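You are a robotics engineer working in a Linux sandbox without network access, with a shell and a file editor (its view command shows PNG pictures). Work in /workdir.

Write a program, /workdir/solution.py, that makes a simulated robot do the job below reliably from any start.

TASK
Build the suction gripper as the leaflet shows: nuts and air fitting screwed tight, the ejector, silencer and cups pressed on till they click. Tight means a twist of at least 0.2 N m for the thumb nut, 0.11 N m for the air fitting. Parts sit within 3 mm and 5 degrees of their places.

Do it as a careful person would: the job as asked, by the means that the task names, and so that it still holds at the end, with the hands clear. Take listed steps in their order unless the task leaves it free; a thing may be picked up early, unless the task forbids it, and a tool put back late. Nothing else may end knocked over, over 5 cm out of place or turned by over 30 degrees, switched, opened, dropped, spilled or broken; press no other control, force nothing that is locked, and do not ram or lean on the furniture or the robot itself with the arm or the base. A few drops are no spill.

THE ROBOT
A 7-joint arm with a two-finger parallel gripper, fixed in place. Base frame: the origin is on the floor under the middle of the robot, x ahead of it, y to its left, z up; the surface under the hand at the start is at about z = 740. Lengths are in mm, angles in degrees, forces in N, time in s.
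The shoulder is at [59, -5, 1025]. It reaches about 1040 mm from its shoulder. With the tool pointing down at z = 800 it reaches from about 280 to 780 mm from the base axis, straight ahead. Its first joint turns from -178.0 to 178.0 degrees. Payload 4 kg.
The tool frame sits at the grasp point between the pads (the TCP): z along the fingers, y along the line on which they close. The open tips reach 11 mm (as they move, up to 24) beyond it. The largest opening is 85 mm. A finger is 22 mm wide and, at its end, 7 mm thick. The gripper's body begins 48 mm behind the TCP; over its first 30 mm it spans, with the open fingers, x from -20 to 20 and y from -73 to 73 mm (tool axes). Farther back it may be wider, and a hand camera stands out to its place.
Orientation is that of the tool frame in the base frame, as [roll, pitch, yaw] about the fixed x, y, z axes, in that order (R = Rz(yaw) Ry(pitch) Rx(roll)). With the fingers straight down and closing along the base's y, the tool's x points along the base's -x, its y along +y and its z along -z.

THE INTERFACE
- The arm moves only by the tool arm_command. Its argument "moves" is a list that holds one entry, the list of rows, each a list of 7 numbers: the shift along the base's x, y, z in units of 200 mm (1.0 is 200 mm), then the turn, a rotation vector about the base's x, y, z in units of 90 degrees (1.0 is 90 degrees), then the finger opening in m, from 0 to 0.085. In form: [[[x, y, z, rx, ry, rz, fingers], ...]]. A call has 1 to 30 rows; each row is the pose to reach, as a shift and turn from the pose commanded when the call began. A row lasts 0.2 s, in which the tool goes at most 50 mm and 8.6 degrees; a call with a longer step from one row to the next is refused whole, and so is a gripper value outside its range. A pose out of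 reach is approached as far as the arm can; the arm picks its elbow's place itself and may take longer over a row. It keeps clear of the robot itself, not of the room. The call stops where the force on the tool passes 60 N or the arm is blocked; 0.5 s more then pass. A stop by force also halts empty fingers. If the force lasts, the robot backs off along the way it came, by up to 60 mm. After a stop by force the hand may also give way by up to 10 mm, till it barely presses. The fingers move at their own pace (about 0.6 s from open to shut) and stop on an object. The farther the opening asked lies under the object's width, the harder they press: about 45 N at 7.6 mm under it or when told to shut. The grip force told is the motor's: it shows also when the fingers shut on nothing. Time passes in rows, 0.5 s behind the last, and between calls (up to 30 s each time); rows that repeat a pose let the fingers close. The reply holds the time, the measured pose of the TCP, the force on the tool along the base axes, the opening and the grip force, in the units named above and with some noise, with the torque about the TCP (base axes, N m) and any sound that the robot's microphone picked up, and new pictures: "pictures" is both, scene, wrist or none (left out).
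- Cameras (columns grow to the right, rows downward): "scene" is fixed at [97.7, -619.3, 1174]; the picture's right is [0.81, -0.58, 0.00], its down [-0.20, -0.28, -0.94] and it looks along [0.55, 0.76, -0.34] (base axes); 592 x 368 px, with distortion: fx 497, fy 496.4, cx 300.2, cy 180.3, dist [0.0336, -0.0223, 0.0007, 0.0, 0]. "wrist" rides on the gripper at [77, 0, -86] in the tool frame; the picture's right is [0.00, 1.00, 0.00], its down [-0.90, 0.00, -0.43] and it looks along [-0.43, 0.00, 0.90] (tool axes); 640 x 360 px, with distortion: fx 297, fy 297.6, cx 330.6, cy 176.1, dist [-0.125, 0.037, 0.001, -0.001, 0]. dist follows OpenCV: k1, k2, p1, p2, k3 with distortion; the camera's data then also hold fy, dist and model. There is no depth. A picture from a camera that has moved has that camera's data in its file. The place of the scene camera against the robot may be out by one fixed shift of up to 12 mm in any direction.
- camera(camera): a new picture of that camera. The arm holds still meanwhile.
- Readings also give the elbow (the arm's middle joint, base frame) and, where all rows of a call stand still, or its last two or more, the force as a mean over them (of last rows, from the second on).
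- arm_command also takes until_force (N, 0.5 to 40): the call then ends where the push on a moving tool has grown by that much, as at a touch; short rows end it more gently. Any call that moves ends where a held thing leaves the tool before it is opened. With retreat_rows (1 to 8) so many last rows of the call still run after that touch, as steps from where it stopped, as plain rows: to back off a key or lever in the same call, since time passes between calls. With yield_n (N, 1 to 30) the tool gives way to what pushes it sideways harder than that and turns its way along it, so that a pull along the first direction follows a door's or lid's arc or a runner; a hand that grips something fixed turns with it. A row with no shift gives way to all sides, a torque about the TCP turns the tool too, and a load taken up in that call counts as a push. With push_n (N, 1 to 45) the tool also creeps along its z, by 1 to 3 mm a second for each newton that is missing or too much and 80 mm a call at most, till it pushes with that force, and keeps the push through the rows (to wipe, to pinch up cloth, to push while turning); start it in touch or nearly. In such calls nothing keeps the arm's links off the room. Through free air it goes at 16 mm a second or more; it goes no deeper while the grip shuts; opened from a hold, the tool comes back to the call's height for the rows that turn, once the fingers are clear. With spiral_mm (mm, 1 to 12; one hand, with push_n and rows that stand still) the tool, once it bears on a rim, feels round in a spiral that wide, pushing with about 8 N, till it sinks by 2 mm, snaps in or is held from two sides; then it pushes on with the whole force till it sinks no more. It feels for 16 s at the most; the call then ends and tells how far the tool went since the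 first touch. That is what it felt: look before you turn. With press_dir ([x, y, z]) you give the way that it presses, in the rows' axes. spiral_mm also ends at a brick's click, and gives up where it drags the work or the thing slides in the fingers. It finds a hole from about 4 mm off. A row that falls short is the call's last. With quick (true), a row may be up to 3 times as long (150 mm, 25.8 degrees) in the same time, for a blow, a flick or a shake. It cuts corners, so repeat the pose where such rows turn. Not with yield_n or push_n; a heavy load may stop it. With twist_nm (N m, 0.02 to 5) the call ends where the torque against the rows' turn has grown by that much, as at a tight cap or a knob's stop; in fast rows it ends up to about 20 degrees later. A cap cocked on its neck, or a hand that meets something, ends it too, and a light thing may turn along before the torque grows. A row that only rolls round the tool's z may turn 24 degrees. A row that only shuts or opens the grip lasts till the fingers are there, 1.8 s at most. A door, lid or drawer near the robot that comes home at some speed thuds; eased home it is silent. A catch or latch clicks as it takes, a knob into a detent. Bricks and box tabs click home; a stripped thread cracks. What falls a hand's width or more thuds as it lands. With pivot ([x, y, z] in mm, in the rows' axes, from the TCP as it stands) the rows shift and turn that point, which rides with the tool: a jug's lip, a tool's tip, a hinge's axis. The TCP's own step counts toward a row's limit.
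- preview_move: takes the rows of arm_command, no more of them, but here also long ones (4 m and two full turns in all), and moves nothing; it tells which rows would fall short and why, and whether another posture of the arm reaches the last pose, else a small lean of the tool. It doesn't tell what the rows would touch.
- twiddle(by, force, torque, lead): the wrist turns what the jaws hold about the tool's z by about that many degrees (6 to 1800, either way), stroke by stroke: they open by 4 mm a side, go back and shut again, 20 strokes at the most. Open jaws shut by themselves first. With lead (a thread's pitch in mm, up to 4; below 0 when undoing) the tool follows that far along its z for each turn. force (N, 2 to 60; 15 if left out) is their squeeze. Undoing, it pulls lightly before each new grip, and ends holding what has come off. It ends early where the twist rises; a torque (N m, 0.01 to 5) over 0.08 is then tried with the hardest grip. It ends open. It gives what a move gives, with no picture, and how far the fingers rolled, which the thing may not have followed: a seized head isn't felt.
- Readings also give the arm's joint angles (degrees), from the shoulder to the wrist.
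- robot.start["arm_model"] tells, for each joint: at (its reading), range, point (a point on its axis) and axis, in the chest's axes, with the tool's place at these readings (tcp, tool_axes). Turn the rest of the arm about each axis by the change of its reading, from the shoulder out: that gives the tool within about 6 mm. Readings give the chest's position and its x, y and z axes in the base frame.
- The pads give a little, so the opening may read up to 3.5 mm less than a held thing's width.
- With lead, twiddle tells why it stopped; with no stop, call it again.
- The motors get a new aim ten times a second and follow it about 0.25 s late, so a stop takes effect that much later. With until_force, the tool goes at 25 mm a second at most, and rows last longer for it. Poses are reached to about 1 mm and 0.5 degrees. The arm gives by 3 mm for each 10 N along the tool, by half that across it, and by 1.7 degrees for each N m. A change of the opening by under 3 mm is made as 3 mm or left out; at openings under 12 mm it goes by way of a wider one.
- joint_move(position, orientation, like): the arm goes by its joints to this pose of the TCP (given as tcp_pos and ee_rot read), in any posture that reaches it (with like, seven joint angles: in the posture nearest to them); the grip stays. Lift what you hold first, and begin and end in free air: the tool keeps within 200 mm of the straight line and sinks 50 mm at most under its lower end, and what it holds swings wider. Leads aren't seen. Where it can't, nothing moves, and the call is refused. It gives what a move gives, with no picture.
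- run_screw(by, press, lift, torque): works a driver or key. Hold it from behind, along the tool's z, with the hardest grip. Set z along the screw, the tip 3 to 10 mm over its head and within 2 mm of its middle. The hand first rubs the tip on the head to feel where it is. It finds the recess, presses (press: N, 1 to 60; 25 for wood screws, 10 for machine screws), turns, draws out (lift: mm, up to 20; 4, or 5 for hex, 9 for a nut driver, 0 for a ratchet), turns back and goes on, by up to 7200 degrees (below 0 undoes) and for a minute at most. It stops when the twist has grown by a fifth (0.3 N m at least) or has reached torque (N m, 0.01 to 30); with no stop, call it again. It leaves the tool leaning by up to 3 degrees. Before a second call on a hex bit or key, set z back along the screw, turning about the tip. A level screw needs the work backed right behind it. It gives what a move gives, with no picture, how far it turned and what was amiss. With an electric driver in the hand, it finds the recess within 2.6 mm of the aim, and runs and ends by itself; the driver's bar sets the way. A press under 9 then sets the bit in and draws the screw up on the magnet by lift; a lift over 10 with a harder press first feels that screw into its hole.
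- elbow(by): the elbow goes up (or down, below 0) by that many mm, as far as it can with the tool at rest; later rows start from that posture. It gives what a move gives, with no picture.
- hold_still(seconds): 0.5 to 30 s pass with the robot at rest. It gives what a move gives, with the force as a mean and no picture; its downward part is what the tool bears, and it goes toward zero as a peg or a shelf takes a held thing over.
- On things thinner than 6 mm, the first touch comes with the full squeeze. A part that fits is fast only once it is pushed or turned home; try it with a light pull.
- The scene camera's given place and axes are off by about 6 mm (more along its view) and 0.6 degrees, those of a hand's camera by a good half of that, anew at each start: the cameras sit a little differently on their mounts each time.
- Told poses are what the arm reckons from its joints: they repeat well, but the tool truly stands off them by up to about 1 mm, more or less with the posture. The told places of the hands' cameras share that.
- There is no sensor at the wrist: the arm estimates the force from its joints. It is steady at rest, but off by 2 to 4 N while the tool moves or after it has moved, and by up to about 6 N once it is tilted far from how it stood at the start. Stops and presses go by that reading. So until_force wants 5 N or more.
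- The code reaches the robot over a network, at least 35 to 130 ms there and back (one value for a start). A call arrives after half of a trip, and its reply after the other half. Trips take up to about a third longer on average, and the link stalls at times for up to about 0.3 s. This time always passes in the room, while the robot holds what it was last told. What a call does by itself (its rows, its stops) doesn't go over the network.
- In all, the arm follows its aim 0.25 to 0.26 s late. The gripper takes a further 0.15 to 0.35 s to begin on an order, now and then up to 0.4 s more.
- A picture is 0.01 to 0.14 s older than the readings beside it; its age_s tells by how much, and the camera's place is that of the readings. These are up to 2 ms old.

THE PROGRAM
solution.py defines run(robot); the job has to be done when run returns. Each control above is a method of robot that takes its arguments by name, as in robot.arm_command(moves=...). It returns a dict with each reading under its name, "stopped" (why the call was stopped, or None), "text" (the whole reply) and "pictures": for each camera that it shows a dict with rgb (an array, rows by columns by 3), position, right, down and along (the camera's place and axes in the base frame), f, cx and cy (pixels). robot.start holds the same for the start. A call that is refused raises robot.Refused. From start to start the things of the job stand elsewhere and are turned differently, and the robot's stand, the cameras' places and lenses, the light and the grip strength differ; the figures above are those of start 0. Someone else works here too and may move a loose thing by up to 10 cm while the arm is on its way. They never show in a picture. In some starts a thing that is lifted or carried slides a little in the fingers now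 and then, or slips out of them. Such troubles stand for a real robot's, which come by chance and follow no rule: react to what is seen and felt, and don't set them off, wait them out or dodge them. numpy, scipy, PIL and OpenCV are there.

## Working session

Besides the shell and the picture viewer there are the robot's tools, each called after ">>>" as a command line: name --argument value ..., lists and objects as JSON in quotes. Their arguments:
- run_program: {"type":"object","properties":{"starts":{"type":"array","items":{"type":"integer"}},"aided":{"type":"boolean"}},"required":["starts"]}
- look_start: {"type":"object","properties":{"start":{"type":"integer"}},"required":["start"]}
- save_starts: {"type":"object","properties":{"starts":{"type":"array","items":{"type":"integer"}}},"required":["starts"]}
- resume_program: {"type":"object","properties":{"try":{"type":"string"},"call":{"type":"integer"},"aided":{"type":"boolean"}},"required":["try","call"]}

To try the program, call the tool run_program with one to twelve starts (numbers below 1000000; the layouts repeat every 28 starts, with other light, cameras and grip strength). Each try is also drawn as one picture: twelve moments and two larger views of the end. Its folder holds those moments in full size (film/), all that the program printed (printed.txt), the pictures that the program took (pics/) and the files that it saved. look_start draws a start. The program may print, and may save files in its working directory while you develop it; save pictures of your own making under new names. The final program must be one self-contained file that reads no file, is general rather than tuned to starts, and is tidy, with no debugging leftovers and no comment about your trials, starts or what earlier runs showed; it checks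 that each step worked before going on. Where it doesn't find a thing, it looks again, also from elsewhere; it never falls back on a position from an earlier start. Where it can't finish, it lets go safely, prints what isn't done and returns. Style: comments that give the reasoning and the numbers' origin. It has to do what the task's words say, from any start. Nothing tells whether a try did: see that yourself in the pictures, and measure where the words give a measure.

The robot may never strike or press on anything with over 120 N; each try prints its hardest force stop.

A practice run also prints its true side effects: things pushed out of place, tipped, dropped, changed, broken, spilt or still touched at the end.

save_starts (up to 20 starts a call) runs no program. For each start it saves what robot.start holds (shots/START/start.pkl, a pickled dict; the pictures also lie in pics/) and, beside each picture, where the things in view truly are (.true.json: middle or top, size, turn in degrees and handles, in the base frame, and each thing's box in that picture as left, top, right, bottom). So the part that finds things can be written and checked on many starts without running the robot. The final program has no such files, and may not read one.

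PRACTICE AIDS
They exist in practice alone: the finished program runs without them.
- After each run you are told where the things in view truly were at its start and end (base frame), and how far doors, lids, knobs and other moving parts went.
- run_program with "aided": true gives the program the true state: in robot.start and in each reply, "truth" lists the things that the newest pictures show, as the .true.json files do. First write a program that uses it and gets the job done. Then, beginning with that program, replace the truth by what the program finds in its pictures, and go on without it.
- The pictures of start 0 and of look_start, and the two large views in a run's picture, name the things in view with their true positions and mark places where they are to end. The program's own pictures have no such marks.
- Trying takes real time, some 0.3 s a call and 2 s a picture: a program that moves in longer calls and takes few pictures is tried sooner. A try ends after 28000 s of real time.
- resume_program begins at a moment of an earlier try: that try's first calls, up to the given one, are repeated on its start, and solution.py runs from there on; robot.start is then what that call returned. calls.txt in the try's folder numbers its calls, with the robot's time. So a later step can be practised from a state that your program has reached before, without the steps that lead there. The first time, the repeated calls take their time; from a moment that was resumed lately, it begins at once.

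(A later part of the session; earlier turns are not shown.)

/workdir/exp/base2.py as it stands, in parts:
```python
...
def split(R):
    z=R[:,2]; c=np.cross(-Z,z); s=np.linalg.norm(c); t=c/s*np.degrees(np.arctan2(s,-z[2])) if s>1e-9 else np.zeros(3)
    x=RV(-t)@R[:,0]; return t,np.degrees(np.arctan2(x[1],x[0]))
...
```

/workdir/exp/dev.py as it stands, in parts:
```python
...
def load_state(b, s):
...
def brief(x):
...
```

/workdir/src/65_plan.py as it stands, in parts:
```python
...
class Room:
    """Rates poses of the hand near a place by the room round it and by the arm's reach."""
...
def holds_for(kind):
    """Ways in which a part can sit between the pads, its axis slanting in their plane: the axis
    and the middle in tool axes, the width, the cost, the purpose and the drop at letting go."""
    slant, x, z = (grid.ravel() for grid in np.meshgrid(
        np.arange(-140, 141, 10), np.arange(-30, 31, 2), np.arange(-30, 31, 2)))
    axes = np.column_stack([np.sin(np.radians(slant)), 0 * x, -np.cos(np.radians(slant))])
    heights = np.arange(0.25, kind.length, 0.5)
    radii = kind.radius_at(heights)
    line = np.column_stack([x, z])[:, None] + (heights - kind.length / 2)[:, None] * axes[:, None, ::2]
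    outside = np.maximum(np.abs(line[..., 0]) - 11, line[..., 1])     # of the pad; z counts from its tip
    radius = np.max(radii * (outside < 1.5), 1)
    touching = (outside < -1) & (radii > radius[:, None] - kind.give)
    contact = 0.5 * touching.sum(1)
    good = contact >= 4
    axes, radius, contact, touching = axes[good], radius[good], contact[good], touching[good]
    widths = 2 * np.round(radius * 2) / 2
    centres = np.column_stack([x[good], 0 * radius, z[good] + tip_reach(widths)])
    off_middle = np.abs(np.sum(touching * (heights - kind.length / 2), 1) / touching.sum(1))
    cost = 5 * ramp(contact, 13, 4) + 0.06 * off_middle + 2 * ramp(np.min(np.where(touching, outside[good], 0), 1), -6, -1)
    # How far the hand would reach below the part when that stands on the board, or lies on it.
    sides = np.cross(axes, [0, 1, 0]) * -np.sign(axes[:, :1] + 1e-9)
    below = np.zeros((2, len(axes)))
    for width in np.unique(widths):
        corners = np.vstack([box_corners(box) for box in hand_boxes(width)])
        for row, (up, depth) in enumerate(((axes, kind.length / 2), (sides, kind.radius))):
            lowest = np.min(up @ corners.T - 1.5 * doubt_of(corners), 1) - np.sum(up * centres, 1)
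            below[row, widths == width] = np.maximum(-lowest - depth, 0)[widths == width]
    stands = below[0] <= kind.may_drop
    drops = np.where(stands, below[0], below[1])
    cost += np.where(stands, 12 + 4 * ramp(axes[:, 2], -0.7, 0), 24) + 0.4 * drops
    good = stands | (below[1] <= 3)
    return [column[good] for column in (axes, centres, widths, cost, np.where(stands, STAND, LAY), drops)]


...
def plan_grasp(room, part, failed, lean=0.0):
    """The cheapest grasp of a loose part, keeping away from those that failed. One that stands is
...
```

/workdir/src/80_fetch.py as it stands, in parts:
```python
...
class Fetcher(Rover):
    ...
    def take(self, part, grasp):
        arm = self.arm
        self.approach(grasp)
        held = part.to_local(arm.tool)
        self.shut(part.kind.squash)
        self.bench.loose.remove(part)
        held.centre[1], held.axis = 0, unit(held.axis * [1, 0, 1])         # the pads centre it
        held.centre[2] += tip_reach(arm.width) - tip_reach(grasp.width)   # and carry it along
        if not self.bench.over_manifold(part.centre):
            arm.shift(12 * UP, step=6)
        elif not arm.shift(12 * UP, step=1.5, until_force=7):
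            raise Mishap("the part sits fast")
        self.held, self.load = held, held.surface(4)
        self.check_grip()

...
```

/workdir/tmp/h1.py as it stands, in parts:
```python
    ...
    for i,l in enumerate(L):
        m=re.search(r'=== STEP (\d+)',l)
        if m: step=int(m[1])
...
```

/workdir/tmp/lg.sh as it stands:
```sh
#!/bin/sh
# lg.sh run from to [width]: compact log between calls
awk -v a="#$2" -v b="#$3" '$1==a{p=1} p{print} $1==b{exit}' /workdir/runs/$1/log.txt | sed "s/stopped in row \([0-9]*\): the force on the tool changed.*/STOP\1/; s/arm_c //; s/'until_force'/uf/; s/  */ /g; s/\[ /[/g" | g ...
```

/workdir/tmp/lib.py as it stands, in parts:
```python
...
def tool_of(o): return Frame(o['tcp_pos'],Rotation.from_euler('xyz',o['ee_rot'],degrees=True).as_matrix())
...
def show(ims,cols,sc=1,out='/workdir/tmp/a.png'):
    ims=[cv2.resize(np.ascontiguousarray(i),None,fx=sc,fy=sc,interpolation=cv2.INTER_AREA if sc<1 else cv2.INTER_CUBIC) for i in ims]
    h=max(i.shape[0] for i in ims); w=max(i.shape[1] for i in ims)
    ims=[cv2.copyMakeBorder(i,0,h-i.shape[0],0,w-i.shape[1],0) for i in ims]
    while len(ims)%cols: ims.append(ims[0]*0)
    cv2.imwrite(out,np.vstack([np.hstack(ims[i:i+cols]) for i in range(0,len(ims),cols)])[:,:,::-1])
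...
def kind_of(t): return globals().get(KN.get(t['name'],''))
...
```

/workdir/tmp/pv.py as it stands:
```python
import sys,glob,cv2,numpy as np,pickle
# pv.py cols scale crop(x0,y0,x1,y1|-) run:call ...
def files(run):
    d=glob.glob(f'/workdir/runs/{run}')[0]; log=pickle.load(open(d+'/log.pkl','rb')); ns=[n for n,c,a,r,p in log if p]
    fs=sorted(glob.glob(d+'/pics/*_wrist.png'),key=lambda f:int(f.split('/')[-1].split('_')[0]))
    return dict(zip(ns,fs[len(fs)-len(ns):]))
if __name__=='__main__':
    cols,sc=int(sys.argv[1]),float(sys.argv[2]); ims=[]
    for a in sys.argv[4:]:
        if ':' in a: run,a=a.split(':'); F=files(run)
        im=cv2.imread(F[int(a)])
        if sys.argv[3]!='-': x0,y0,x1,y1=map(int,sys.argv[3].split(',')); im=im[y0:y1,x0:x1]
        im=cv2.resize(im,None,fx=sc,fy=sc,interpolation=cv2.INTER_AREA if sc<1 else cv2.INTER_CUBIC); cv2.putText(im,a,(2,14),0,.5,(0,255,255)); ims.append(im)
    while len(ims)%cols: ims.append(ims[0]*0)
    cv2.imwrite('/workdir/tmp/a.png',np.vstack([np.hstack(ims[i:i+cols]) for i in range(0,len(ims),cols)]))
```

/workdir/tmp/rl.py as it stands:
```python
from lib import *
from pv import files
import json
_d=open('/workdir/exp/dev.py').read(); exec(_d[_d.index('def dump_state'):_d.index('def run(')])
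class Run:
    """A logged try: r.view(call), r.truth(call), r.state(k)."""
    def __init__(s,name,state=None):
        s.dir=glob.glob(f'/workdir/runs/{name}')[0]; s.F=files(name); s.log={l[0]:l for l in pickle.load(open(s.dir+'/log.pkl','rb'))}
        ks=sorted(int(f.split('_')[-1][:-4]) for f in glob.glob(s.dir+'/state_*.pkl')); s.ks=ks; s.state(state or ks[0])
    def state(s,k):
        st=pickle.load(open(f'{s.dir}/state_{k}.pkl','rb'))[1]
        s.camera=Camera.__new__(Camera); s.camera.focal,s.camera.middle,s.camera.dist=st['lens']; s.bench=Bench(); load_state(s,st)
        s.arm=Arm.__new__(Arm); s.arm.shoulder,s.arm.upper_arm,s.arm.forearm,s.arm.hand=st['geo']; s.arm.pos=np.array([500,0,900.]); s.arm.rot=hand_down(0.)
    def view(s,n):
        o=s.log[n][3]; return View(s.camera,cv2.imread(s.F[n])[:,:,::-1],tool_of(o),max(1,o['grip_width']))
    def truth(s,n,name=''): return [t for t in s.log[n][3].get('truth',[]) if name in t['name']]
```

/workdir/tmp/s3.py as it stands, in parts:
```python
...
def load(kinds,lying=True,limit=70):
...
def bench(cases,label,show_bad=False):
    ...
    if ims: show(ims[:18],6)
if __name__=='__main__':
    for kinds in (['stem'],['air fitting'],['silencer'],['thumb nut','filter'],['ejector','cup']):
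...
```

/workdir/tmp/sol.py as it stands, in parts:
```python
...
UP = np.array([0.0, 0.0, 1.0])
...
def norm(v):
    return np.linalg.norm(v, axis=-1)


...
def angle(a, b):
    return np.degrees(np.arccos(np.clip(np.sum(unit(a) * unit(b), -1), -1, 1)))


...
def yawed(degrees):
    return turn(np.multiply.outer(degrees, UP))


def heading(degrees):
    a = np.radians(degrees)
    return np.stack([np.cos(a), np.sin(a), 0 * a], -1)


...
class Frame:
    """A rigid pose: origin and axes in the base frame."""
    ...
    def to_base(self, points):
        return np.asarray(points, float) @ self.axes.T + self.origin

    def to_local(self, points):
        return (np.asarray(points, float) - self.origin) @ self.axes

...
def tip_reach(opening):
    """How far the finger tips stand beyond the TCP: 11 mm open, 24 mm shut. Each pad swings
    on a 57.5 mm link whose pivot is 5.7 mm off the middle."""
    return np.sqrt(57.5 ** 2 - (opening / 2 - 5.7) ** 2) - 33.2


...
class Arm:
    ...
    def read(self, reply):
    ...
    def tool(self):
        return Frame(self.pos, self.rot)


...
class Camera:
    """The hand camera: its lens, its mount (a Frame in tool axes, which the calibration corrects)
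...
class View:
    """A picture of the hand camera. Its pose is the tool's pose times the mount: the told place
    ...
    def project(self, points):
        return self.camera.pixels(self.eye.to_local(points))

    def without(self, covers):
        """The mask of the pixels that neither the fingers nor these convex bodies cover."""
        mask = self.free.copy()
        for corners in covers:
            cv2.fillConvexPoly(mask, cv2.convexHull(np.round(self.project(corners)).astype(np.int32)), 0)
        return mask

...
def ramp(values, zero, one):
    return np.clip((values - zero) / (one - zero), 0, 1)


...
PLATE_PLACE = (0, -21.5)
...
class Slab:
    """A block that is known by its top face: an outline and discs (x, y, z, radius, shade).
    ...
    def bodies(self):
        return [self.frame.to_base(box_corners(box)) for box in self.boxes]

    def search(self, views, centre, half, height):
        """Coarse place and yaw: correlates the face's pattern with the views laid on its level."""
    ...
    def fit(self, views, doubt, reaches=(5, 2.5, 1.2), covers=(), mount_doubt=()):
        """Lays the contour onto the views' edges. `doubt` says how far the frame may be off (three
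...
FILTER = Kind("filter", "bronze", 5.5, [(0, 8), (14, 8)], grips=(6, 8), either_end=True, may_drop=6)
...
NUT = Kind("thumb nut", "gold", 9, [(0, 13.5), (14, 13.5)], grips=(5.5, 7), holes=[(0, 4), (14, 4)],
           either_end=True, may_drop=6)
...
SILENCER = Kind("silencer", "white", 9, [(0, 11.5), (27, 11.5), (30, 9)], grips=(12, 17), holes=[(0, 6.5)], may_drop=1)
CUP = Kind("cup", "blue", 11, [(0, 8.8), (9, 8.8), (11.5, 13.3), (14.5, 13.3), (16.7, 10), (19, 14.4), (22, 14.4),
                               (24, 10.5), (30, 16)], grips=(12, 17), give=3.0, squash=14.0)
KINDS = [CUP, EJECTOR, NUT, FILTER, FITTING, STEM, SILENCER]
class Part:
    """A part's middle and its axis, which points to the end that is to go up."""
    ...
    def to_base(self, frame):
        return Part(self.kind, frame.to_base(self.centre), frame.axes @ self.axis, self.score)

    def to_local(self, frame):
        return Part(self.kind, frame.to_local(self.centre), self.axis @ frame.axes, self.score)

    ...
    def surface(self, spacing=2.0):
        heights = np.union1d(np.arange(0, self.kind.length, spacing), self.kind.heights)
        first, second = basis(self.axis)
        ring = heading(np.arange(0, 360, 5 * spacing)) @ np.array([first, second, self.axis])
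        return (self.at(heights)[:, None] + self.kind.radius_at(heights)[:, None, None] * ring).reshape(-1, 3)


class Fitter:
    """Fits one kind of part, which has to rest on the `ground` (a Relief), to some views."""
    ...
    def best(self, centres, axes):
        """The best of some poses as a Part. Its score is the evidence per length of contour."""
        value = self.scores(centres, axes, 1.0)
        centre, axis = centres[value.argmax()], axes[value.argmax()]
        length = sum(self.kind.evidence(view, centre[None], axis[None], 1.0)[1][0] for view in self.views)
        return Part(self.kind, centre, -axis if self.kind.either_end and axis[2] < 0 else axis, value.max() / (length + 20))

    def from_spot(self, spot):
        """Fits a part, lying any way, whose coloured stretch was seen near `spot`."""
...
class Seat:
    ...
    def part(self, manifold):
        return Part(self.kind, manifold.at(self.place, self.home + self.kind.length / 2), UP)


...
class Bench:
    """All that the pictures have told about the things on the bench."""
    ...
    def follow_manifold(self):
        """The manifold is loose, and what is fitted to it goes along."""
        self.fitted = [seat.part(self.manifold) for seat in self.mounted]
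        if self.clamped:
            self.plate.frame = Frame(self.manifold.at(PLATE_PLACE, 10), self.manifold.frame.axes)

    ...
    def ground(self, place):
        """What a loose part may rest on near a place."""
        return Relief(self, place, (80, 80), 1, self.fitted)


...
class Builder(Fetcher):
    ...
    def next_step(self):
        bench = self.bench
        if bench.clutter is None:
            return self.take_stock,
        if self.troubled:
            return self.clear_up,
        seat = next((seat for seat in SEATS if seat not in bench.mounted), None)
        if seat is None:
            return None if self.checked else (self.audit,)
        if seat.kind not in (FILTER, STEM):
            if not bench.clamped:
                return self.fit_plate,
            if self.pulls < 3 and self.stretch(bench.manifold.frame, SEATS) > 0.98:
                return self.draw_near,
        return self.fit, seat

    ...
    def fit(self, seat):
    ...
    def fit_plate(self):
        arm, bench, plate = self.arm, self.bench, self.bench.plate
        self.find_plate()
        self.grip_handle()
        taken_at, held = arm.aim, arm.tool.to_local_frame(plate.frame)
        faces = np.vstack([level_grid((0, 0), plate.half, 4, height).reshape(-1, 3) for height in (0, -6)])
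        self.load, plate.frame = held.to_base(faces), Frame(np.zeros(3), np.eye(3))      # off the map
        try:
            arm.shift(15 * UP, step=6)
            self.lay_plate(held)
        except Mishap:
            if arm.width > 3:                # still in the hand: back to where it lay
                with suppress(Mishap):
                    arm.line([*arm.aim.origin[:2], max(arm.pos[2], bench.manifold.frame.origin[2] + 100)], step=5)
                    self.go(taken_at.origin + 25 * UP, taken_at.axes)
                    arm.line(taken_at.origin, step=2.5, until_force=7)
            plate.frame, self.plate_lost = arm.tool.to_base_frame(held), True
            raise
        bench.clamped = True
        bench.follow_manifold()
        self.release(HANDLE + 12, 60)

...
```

```bash
cd /workdir; python3 - <<'E'
def sub(f,a,b):
    s=open(f).read(); assert s.count(a)==1,(f,a,s.count(a)); open(f,'w').write(s.replace(a,b))
P='src/65_plan.py'
sub(P,'''    slant, x, z = (grid.ravel() for grid in np.meshgrid(
        np.arange(-140, 141, 10), np.arange(-30, 31, 2), np.arange(-30, 31, 2)))
''','''    places = np.linspace(-1, 1, 31) * min(30, kind.length + 1)
    slant, x, z = (grid.ravel() for grid in np.meshgrid(np.arange(-180, 180, 10), places, places))
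''')
sub(P,'''    below = np.zeros((2, len(axes)))
''','''    ups = axes * np.where(kind.either_end & (axes[:, 2:] > 0), -1, 1)
    below = np.zeros((2, len(axes)))
''')
sub(P,"enumerate(((axes, kind.length / 2)","enumerate(((ups, kind.length / 2)")
sub(P,"12 + 4 * ramp(axes[:, 2], -0.7, 0)","12 + 4 * ramp(ups[:, 2], -0.7, 0)")
F='src/80_fetch.py'
sub(F,'''        held.centre[2] += tip_reach''','''        if part.kind.either_end and held.axis[2] > 0:
            held.axis = -held.axis
        held.centre[2] += tip_reach''')
sub(F,"# the pads centre it\n","# the pads centre it\n")
s=open(F).read()
s=s.replace('''        if part.kind.either_end and held.axis[2] > 0:
            held.axis = -held.axis
        held.centre[2] += tip_reach(arm.width) - tip_reach(grasp.width)   # and carry it along
''','''        held.centre[2] += tip_reach(arm.width) - tip_reach(grasp.width)   # and carry it along
        if part.kind.either_end and held.axis[2] > 0:
            held.axis = -held.axis
''');open(F,'w').write(s)
E
cd tmp; cat > t4.py <<'E'
from rl import *
r=Run('015_start40',3); b=r.bench
b.loose=[q for q in b.loose if norm(q.centre-[329,306,747])>9]
for kind,z in ((FILTER,757.5),(NUT,763.2)):
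  print(len(holds_for(kind)[0]))
  for yaw in (0,45,90,150):
    p=Part(kind,[469.7,-48.9,z],heading(yaw)); t=time.time(); g=plan_grasp(Room(r.arm,b,p.centre),p,[]); print(kind.name,yaw,brief(g),'%.1fs'%(time.time()-t))
E
python3 t4.py
cat > s4.py <<'E'
from rl import *
import re,sol
out=[]
for d in sorted(glob.glob('/workdir/runs/01[45]_*'))[int(sys.argv[1])::2]:
    r=Run(d.split('/')[-1]); L=open(d+'/log.txt').read().split('\n'); seen=set()
    for i,l in enumerate(L):
        m=re.search(r'> inspect \[(.*?)\]$',l)
        if not m: continue
        ns=[int(k.split()[0][1:]) for k in L[i+1:i+9] if 'PIC' in k][:3]; place=np.array(m[1].split(),float)
        if len(ns)<3: continue
        V=None
        for t in r.truth(ns[1]):
            k=kind_of(t); c=np.array(t['centre'])
            if k is None or norm((c-place)[:2])>40 or c[2]>785 or (k.name,*ns) in seen: continue
            if k not in (FILTER,NUT,SILENCER,CUP) or (k is CUP and ns[0]%3): continue
            V=V or [r.view(n) for n in ns]; F=Fitter(k,V,r.bench.ground(c)); rec=[]
            st=Fitter.standing; best=Fitter.best
            F.best=lambda *a: (rec.append(best(F,*a)),rec[-1])[1]
            F.from_spot(c+[.5,.5,2]); free,s=rec[1],rec[2]
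            out.append((d[-11:],ns[0],k.name,c,angle(free.axis,UP),free.score,s.score))
pickle.dump(out,open(f's4_{sys.argv[1]}.pkl','wb'))
E
time (python3 s4.py 0 & python3 s4.py 1; wait); python3 - <<'E'
import pickle,numpy as np
o=pickle.load(open('s4_0.pkl','rb'))+pickle.load(open('s4_1.pkl','rb'))
for name,h in (('filter',7),('thumb nut',7),('silencer',15),('cup',15)):
    a=[x for x in o if x[2]==name]; up=lambda x: x[3][2] in (740+h,750+h)
    print(name,len(a),'standing, free tilt<10: min ratio %.2f'%min(x[6]/x[5] for x in a if up(x) and x[4]<10))
    print('  standing, tilt>10:',[(int(x[4]),round(float(x[6]/x[5]),2)) for x in a if up(x) and x[4]>=10])
    print('  not standing:',sorted([(round(float(x[6]/x[5]),2),int(x[4])) for x in a if not up(x)])[::-1][:12])
E
```

```text
7306
filter 0 <G1 [481.33 -48.9  777.64] lean30 yaw-0 w16/29 c23.6 d4.8> 0.5s
filter 45 <G1 [461.48 -57.12 777.64] lean30 yaw-135 w16/29 c19.6 d4.8> 0.5s
filter 90 <G1 [469.7  -62.32 776.6 ] lean40 yaw-90 w16/29 c19.2 d5.4> 0.6s
filter 150 <G1 [481.32 -55.61 776.6 ] lean40 yaw-30 w16/29 c19.2 d5.4> 0.5s
10036
thumb nut 0 <G1 [483.05 -48.9  778.32] lean30 yaw-0 w27/40 c18.7 d2.9> 0.6s
thumb nut 45 <G1 [459.65 -58.95 777.82] lean30 yaw-135 w27/40 c14.3 d2.0> 0.6s
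thumb nut 90 <G1 [469.7  -63.11 777.82] lean30 yaw-90 w27/40 c14.3 d2.0> 0.7s
thumb nut 150 <G1 [482.01 -56.01 777.82] lean30 yaw-30 w27/40 c15.0 d2.0> 0.6s
filter 106 standing, free tilt<10: min ratio 0.88
  standing, tilt>10: [(10, 0.92)]
  not standing: [(0.9, 88), (0.77, 87), (0.62, 89), (0.6, 89), (0.56, 81), (0.54, 87), (0.45, 43)]
thumb nut 58 standing, free tilt<10: min ratio 0.87
  standing, tilt>10: []
  not standing: [(0.89, 5), (0.72, 21), (0.59, 21), (0.37, 43), (0.11, 52), (0.07, 52), (0.04, 52), (0.04, 49), (-0.0, 88), (-0.04, 89)]
silencer 46 standing, free tilt<10: min ratio 0.94
  standing, tilt>10: []
  not standing: [(0.28, 88), (0.25, 89), (0.24, 90), (0.23, 90), (0.23, 89), (0.22, 88), (0.21, 89), (0.19, 96), (0.19, 89), (0.19, 89), (0.19, 89), (0.17, 96)]
cup 13 standing, free tilt<10: min ratio 0.99
  standing, tilt>10: []
  not standing: []
real	0m24.649s
user	0m45.169s
sys	0m0.959s
```

```bash
cd /workdir/tmp; cat > h3.py <<'E'
from rl import *
import re
for d in sorted(glob.glob('/workdir/runs/'+sys.argv[1])):
    r=Run(d.split('/')[-1]); L=open(d+'/log.txt').read().split('\n')
    for i,l in enumerate(L):
        if '> hover' in l: seat=l.strip()[8:]; hv=int(re.search(r'#(\d+)',next(k for k in L[i:] if 'PIC' in k))[1])
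        if '> take' in l: tk=l.strip()[7:]
        m=re.search(r'slab \[95.  63.1\] 1 \[(.*)\] yaw([-\d.]+).*share(.*)',l)
        if m: mo=np.array(m[1].split(),float); my=float(m[2]); sh=m[3]
        m=re.search(r'> enter \[(.*?)\]',l)
        if m:
            mouth=np.array(m[1].split(),float); ns=[]
            for k in L[i+1:]:
                if not k.startswith(' #'): break
                if 'until_force' in k: ns.append(int(k.split()[0][1:]))
            if len(ns)<int(sys.argv[2]): continue
            T=tool_of(r.log[hv][3]); kind=[k for k in KINDS if seat.startswith(k.name)][0]
            tr=[np.array(t['centre']) for t in r.truth(hv) if kind_of(t) is kind and norm(np.array(t['centre'])-T.origin)<50]
            mt=[t['centre'] for t in r.truth(hv,'manifold')]
            print(d[-7:],hv,seat,'share',sh,'yaw%.0f'%T.yaw,'manif',mo[:2],my,mt[0][:2] if mt else '','held',[T.to_local(c).round(1).tolist() for c in tr],'w',r.log[hv][3]['grip_width'],r.log[ns[-1]][3]['grip_width'])
            print('    ',' '.join('%.1f,%.1f:%.1f'%(*((np.array(r.log[n][3]['tcp_pos'])-mouth)@T.axes),) for n in ns))
E
python3 h3.py '015_*' 5
```

```text
start32 427 cup (32, -47.5) share 0.47 yaw-30 manif [653.9 182.9] -90.58 [654.0, 181.0] held [] w 31.2 31.5
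     0.6,0.7:1.4 0.0,0.2:0.9 0.3,-1.1:0.0 0.6,1.2:1.8 0.3,1.3:1.9 0.3,1.5:2.5 0.1,1.7:2.0 0.6,1.8:2.9 0.9,1.9:7.6
start34 436 cup (32, -47.5) share 0.40 yaw-30 manif [603.7  85.8] -90.06 [604.0, 81.0] held [[0.5, 0.8, 20.7]] w 31.1 31.5
     0.0,-0.1:-0.5 -0.2,0.7:-0.5 -1.4,-0.4:-0.4 -0.5,-1.1:-0.1 1.0,-1.4:-0.3 1.4,0.2:-0.3 -0.1,-2.5:-0.2 -1.1,-1.3:-0.3 0.6,1.5:-0.2 -1.3,1.1:-0.3 1.6,-0.8:-0.3 -0.8,2.1:-0.4 2.1,1.0:-0.2 -1.5,-1.8:-0.2 -2.5,-0.4:-0.3 0.2,-1.7:-0.5 2.2,2.8:1.5 2.2,2.9:1.6
start35 371 silencer (-40, 41.5) share 0.72 yaw-15 manif [652.8 -20.3] -90.72 [653.0, -20.0] held [[0.8, -0.1, 20.9]] w 22.5 22.5
     0.8,-0.1:2.7 0.6,0.0:2.4 -0.4,0.0:2.1 0.5,0.4:2.5 0.8,-0.7:2.9 -0.1,-1.2:3.1 1.3,-1.7:1.9 -0.6,-0.9:1.8 0.7,0.1:3.1 1.6,0.7:2.0 0.5,0.8:2.0 2.2,-0.1:1.7 -0.1,0.5:1.8 0.6,-1.4:1.7 -0.9,-0.4:1.3 1.2,0.9:1.9 1.8,-1.1:1.9 0.5,0.8:2.5
start35 479 cup (32, 4.5) share 0.60 yaw-105 manif [653.3 -21.9] -90.77 [654.0, -20.0] held [] w 30.9 31.3
     -1.1,-0.1:1.8 -0.7,-0.3:1.6 -0.2,0.4:0.9 0.7,-1.4:-0.1 -1.6,0.2:7.6
start38 331 cup (32, 4.5) share 0.64 yaw-105 manif [604.2  77.4] -90.93 [604.0, 80.0] held [] w 30.7 31.4
     -0.8,0.0:1.4 -0.1,-0.2:0.4 -1.2,0.8:1.4 1.0,1.8:-0.3 -1.3,-0.4:1.3 -1.9,0.0:7.2
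start42 249 thumb nut (78, -21.5) share 0.72 yaw-60 manif [604.  180.1] -90.07 [604.0, 180.0] held [[-0.2, -0.1, 23.1]] w 28.0 26.8
     0.1,-0.1:0.4 -1.6,0.4:-0.6 0.9,-0.4:-1.7 -1.1,1.0:0.3 -0.4,1.4:-0.6 -0.6,-0.2:-0.4 -1.4,-0.6:-1.0 -1.1,1.2:-0.6 -0.0,1.0:-0.6 -0.3,2.0:-1.2 -0.5,-1.2:-2.5 -1.2,1.6:-2.0 0.7,1.1:-1.8 -2.4,0.8:-3.1 0.7,1.0:-1.6 -0.3,0.9:-1.8 0.9,0.5:-2.5 0.0,0.1:-2.7
_start8 401 cup (-32, -47.5) share 0.36 yaw-90 manif [601.1 148.7] -0.15 [601.0, 153.0] held [] w 31.1 31.5
     0.1,-0.3:-0.0 -0.5,0.8:-0.1 0.9,0.9:0.1 0.9,-0.5:-0.1 -0.8,-0.5:0.0 -0.3,-0.8:0.2 0.3,-1.6:-0.0 -2.6,-0.1:1.3 -2.6,0.5:1.5 -2.5,0.7:1.5 -2.6,0.9:1.5 -2.9,0.8:1.7 -2.7,0.8:1.8 -3.3,1.5:1.5 -2.6,0.9:1.9 -3.0,1.2:2.0 -2.5,1.1:1.7 -2.6,1.2:1.7
_start8 492 cup (32, -47.5) share 0.36 yaw-90 manif [601.2 149. ] 0.17 [601.0, 153.0] held [] w 30.8 31.1
     0.1,-0.1:-0.1 -0.9,0.5:-0.1 1.0,0.2:-0.1 -0.5,-1.1:-0.1 0.3,1.4:-0.2 1.2,-1.2:0.0 -1.3,-0.6:-0.2 0.2,-1.6:-0.3 1.9,0.5:-0.1 -0.8,1.5:0.1 -2.8,0.6:1.5 -2.7,0.9:1.3 -3.2,0.9:1.6 -2.6,1.1:1.6 -2.9,1.0:1.7 -3.3,1.0:7.8
_start9 301 ejector (-40, 41.5) share 0.72 yaw-15 manif [602.7 130.4] -90.3 [603.0, 130.0] held [[-0.3, -0.6, 30.6]] w 21.8 21.8
     1.3,-0.0:2.5 -0.1,-0.4:1.6 0.7,0.7:1.4 1.5,-0.7:2.1 1.1,-0.9:1.8 0.4,-1.5:1.8 1.3,-0.4:2.9 2.2,-0.5:2.1 2.2,-0.0:2.2 1.8,0.2:2.1 1.9,-0.8:2.1 1.8,0.1:2.3 2.1,0.5:1.9 2.3,-1.1:1.7 1.7,0.9:1.5 1.7,-1.9:0.8 1.0,0.3:2.2 0.5,-0.1:2.0
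_start9 506 cup (32, -47.5) share 0.42 yaw-30 manif [603.3 135.3] -90.35 [604.0, 131.0] held [] w 30.7 31.7
     -0.6,0.4:0.6 0.3,-1.0:0.5 1.1,0.7:0.6 -1.2,-0.6:0.8 -0.3,1.0:0.6 -1.9,1.1:0.5 -0.8,-1.7:0.5 1.2,-0.6:0.4 0.5,1.9:0.7 -0.9,2.0:0.4 0.1,0.2:0.5 -2.5,-0.2:0.8 -1.6,-1.3:0.5 -1.5,0.5:0.5 1.9,2.0:1.5 2.1,1.4:1.0 2.0,0.0:0.5 2.4,3.0:1.7
```

```bash
cd /workdir/tmp; cat > h4.py <<'E'
from rl import *
import re
ims=[]
for name,n in (('015_start34',436),('015_start8',401),('015_start38',331),('015_start35',371)):
    r=Run(name); L=open(r.dir+'/log.txt').read(); step=int(re.findall(r'=== STEP (\d+)',L[:L.index(f'#{n} ')])[-1]); r.state(step); b=r.bench; v=r.view(n); im=v.rgb.copy()
    covers=[*(p.surface(4) for p in b.fitted),*b.plate.bodies()]; vis=v.without(covers); im[vis==0]//=2
    for q in v.project(b.manifold.frame.to_base(b.manifold.points)): cv2.circle(im,tuple(np.round(q).astype(int)),1,(255,0,255))
    print(b.manifold.frame.origin, r.truth(n,'manifold')[0]['centre']); ims.append(im)
show(ims,2)
E
python3 h4.py
```

```text
[603.72  81.08 787.78] [604.0, 81.0, 778.0]
[600.82 152.29 787.68] [601.0, 153.0, 778.0]
[604.29  79.36 787.68] [604.0, 80.0, 778.0]
[653.1  -20.24 787.88] [653.0, -20.0, 778.0]
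```

View /workdir/tmp/a.png

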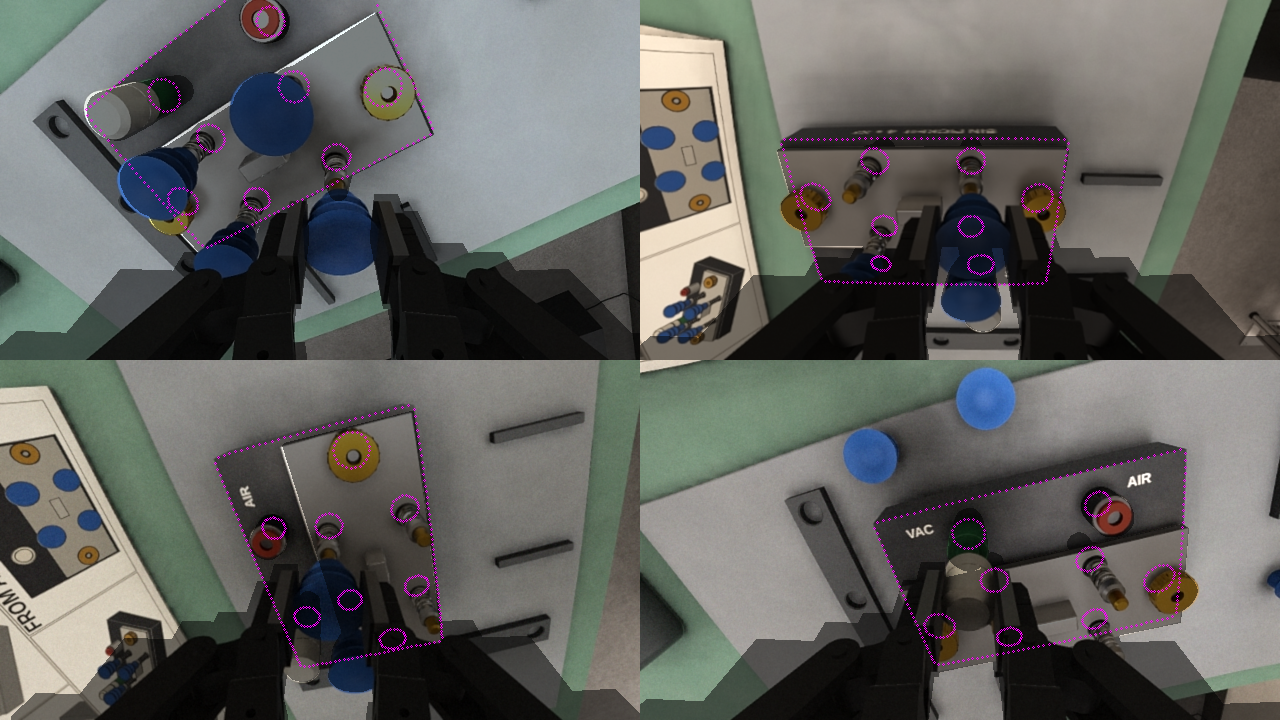

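```bash
cd /workdir/tmp; cat > h5.py <<'E'
from rl import *
import re,sol
cases=[]
for d in sorted(glob.glob('/workdir/runs/01[45]_*')):
    r=Run(d.split('/')[-1]); L=open(d+'/log.txt').read().split('\n'); seq=[]; fresh=True
    for i,l in enumerate(L):
        m=re.search(r'=== STEP (\d+) (\w+)',l)
        if m:
            step=int(m[1]); fresh|=m[2] in('clear_up','draw_near','fit_plate')
        if '> hover' in l: seat=l.strip()[8:]; hv=int(re.search(r'#(\d+)',next(k for k in L[i:] if 'PIC' in k))[1])
        m=re.search(r'slab \[95.  63.1\] 1 \[(.*)\] yaw([-\d.]+).*share(.*)',l)
        if m: mf=Frame(np.array(m[1].split(),float),yawed(float(m[2])))
        m=re.search(r'> enter \[(.*?)\]',l)
        if m and 'lay_plate' not in ''.join(L[i-6:i]) and not seat.startswith(('filter','stem')):
            mouth=np.array(m[1].split(),float); ns=[]; ok=True
            for k in L[i+1:]:
                if not k.startswith(' #'): ok='!!' not in k; break
                if 'until_force' in k: ns.append(int(k.split()[0][1:]))
            place=eval(seat[seat.index('('):]); true=mf.to_base([*place,0])+np.array(r.log[ns[-1]][3]['tcp_pos'])-mouth if ok else None
            if step not in r.ks: continue
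            st=pickle.load(open(f'{r.dir}/state_{step}.pkl','rb'))[1]; st.pop('clutter')
            o=r.log[hv][3]; seq.append(dict(run=d[-11:],seat=seat,place=place,true=true,state=st,file=r.F[hv],tool=tool_of(o),w=o['grip_width'],fresh=fresh,n=hv)); fresh=False
    cases.append(seq)
import pickle; pickle.dump([[{**c,'tool':(c['tool'].origin,c['tool'].axes)} for c in s] for s in cases],open('hov.pkl','wb'))
E
python3 h5.py; cat > h6.py <<'E'
from rl import *
import copy
cases=pickle.load(open('hov.pkl','rb'))
class S: pass
def variant(doubt,reaches,plate):
    E=[]
    for seq in cases:
        frame=None
        for c in seq:
            s=S(); s.camera=Camera.__new__(Camera); s.camera.focal,s.camera.middle,s.camera.dist=c['state']['lens']; s.bench=b=Bench(); load_state(s,dict(c['state'],clutter=None))
            if not c['fresh'] and frame: b.manifold.frame=frame; b.follow_manifold()
            v=View(s.camera,cv2.imread(c['file'])[:,:,::-1],Frame(*c['tool']),c['w']); kind=[k for k in KINDS if c['seat'].startswith(k.name)][0]
            load=Part(kind,v.tool.to_base([0,0,24+kind.grips[0]-kind.length/2]),UP).surface(4)
            covers=[load,*(p.surface(4) for p in b.fitted)]; share=0
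            if doubt:
                D=(doubt,doubt,.01,.01,.01,doubt*.7)
                if plate==0: share=b.manifold.fit([v],D,reaches,covers+b.plate.bodies())
                else:
                    m=b.manifold; p=b.plate; keep=p.points[:,2]==0; 
                    e0=m.edges
                    vis1=v.without(covers+p.bodies()); vis2=v.without(covers+p.bodies()[1:])
                    q=copy.copy(m); q.points=p.points[keep]+[*PLATE_PLACE,10]; q.outward=p.outward[keep]; q.sign=p.sign[keep]*(plate==1)
                    def edges(view,image,visible,reach):
                        q.frame=m.frame; a=e0(view,image,vis1,reach); bb=Slab.edges(q,view,image,vis2,reach)
                        return (*[np.vstack([x,y]) for x,y in zip(a[:3],bb[:3])],a[3]+bb[3])
                    m.edges=edges; share=m.fit([v],D,reaches)
            frame=b.manifold.frame
            if c['true'] is not None: E.append((c['seat'],share,*((frame.to_base([*c['place'],0])-c['true'])@frame.axes)[:2]))
    out=f'{doubt} {reaches} p{plate}'.ljust(26)
    for k in ('thumb','air','ejec','sile','cup'):
        e=np.array([x[1:] for x in E if x[0].startswith(k)]); out+=f" |{k[:3]} {np.sqrt((e[:,1:]**2).sum(1).mean()):.2f} mx{norm(e[:,1:]).max():.1f} s{e[:,0].min():.2f}"
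    print(out,'mean cup',e[:,1:].mean(0),flush=True)
if __name__=='__main__':
  for a in [(3,(5,2.5,1.2),0),(0,0,0),(1,(2.5,1.2),0),(.5,(2,1.2),0),(3,(5,2.5,1.2),1),(1,(2.5,1.2),1),(1,(2.5,1.2),2),(.5,(2,1.2),2)]: variant(*a)
E
python3 h6.py
```

```text
3 (5, 2.5, 1.2) p0         |thu 0.40 mx0.8 s0.42 |air 0.69 mx1.0 s0.55 |eje 0.62 mx1.0 s0.57 |sil 0.59 mx0.9 s0.61 |cup 0.95 mx3.5 s0.34 mean cup [ 0.14 -0.31]
0 0 p0                     |thu 0.53 mx1.1 s0.00 |air 0.67 mx1.2 s0.00 |eje 0.83 mx1.5 s0.00 |sil 0.84 mx1.6 s0.00 |cup 0.85 mx1.8 s0.00 mean cup [ 0.16 -0.24]
1 (2.5, 1.2) p0            |thu 0.41 mx0.8 s0.44 |air 0.66 mx1.0 s0.57 |eje 0.61 mx1.0 s0.53 |sil 0.59 mx1.0 s0.62 |cup 0.86 mx4.2 s0.02 mean cup [ 0.11 -0.16]
0.5 (2, 1.2) p0            |thu 0.42 mx0.7 s0.45 |air 0.60 mx0.9 s0.63 |eje 0.62 mx1.1 s0.50 |sil 0.63 mx1.0 s0.61 |cup 0.61 mx1.5 s0.41 mean cup [ 0.11 -0.36]
3 (5, 2.5, 1.2) p1         |thu 0.57 mx1.4 s0.47 |air 0.66 mx1.0 s0.63 |eje 0.60 mx0.9 s0.62 |sil 0.56 mx0.9 s0.53 |cup 0.64 mx1.7 s0.45 mean cup [-0.05  0.04]
1 (2.5, 1.2) p1            |thu 0.51 mx1.3 s0.48 |air 0.63 mx1.0 s0.63 |eje 0.60 mx0.9 s0.62 |sil 0.56 mx0.9 s0.53 |cup 0.61 mx1.7 s0.52 mean cup [-0.04 -0.02]
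1 (2.5, 1.2) p2            |thu 0.51 mx1.3 s0.48 |air 0.63 mx1.0 s0.63 |eje 0.60 mx0.9 s0.62 |sil 0.57 mx0.9 s0.53 |cup 0.61 mx1.7 s0.52 mean cup [-0.04 -0.02]
0.5 (2, 1.2) p2            |thu 0.49 mx1.2 s0.47 |air 0.56 mx1.0 s0.57 |eje 0.56 mx0.9 s0.62 |sil 0.60 mx0.9 s0.53 |cup 0.57 mx1.6 s0.50 mean cup [-0.01 -0.08]
```

```bash
cd /workdir/tmp; python3 - <<'E'
s=open('h6.py').read()
s=s.replace("                else:\n","""                elif plate>=3:
                    s1=b.plate.fit([v],D,reaches,covers); b.manifold.frame=Frame(b.plate.frame.to_base(-np.array([*PLATE_PLACE,10])),b.plate.frame.axes)
                    d2={3:.001,4:.3,5:.5}[plate]; share=max(s1,b.manifold.fit([v],(d2,d2,.01,.01,.01,d2),(1.5,1.2),covers+b.plate.bodies()))
                else:
""")
s=s[:s.index("  for a in [(3,")]+"  for a in [(3,(5,2.5,1.2),3),(3,(5,2.5,1.2),4),(3,(5,2.5,1.2),5),(1,(2.5,1.2),3),(1,(2.5,1.2),4),(1,(2.5,1.2),5)]: variant(*a)\n"
open('h7.py','w').write(s)
E
python3 h7.py; cd ..; sh tmp/lg.sh 015_start42 249 258 120; sh tmp/lg.sh 015_start9 301 309 120
```

```text
3 (5, 2.5, 1.2) p3         |thu 0.98 mx1.8 s0.51 |air 0.88 mx1.5 s0.52 |eje 0.87 mx1.7 s0.47 |sil 0.82 mx1.3 s0.62 |cup 0.87 mx2.4 s0.50 mean cup [-0.21  0.21]
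3 (5, 2.5, 1.2) p4         |thu 0.82 mx2.0 s0.50 |air 0.67 mx1.3 s0.52 |eje 0.70 mx1.4 s0.56 |sil 0.65 mx1.2 s0.62 |cup 0.75 mx2.1 s0.51 mean cup [-0.16  0.13]
3 (5, 2.5, 1.2) p5         |thu 0.62 mx1.5 s0.37 |air 0.63 mx1.0 s0.59 |eje 0.62 mx1.1 s0.64 |sil 0.55 mx0.9 s0.61 |cup 0.62 mx1.8 s0.50 mean cup [-0.08 -0.04]
1 (2.5, 1.2) p3            |thu 0.85 mx1.7 s0.46 |air 0.83 mx1.5 s0.51 |eje 0.78 mx1.7 s0.59 |sil 0.81 mx1.2 s0.61 |cup 0.83 mx2.2 s0.51 mean cup [-0.17  0.2 ]
1 (2.5, 1.2) p4            |thu 0.64 mx1.5 s0.55 |air 0.62 mx1.2 s0.51 |eje 0.62 mx1.4 s0.54 |sil 0.62 mx1.0 s0.62 |cup 0.71 mx1.9 s0.51 mean cup [-0.12  0.11]
1 (2.5, 1.2) p5            |thu 0.49 mx1.1 s0.55 |air 0.62 mx1.0 s0.62 |eje 0.59 mx1.0 s0.54 |sil 0.55 mx0.9 s0.61 |cup 0.59 mx1.7 s0.49 mean cup [-0.05 -0.08]
 #249 t787.4 13 [583. 101.7 846.1] F [-0.5 0.1 -1.4] w28.0 g36.8 PIC 
 slab [95. 63.1] 1 [604. 180.1 788.3] yaw-90.07 tilt0.0 share0.72
< hover ([582.5 102. 836.2],.)
> enter [582.5 102. 836.2] (0.60,4) True
 #250 t788.4 2 [583. 101.7 846.1] F [-0.7 0.2 -0.8] w28.0 g37.1 
 #251 t791.4 15 {uf: 6} [582.6 102. 835.8] F [0.4 -0.8 1.2] w28.0 g36.8 STOP12
 #252 t792.3 2 [582.8 102.1 839.7] F [-1.6 -0.6 -1.1] w28.0 g36.6 
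 #253 t793.2 2 [582.3 102.7 839.2] F [0. -0.6 -0.2] w28.0 g37.3 
 #254 t795.1 10 {uf: 6} [581.4 103.2 836.8] F [-2. 0.7 0.5] w28.0 g37.0 STOP6
 #255 t796.0 2 [581.6 103.2 839.6] F [-1. 0.9 -0.4] w28.0 g36.5 
 #256 t797.0 2 [583.2 101.4 839.4] F [-0.1 0.4 -0.4] w28.0 g36.7 
 #257 t798.7 10 {uf: 6} [583.3 101.4 837.9] F [-1.5 -0.1 0.5] w28.0 g36.4 STOP6
 #258 t799.6 2 [583.4 101.5 840.7] F [-0.8 -0.2 -0.4] w28.0 g37.1 
 #301 t1171.4 10 [644.1 171.2 855.6] F [1. 1.5 0.6] w21.8 g37.8 PIC 
 slab [95. 63.1] 1 [602.7 130.4 787.6] yaw-90.30 tilt0.0 share0.72
< hover ([644.3 170.2 845.5],.)
> enter [644.3 170.2 845.5] (4,20) True
 #302 t1172.4 2 [644.6 170.5 855.3] F [0.5 1.7 0.5] w21.8 g37.7 
 #303 t1175.8 27 {uf: 6} [645.6 169.9 843. ] F [1.4 2.2 2.9] w21.8 g37.6 STOP14
 #304 t1177.0 2 [644.7 169.7 849. ] F [0.9 1.1 0.4] w21.8 g37.6 
 #305 t1178.0 2 [644.2 170.7 848.8] F [0.1 1.4 0.8] w21.8 g37.5 
 #306 t1180.0 22 {uf: 6} [644.3 170.6 843.9] F [1.8 1.9 2.2] w21.8 g37.8 STOP7
 #307 t1181.0 2 [643.7 170.4 849.1] F [0.4 0.7 1. ] w21.8 g38.4 
 #308 t1181.9 2 [644.4 169.5 848.6] F [0.7 3.1 -0.1] w21.8 g38.0 
 #309 t1183.7 22 {uf: 6} [644.8 169.3 844.1] F [-0.2 1.3 2.5] w21.8 g38.1 STOP6
```

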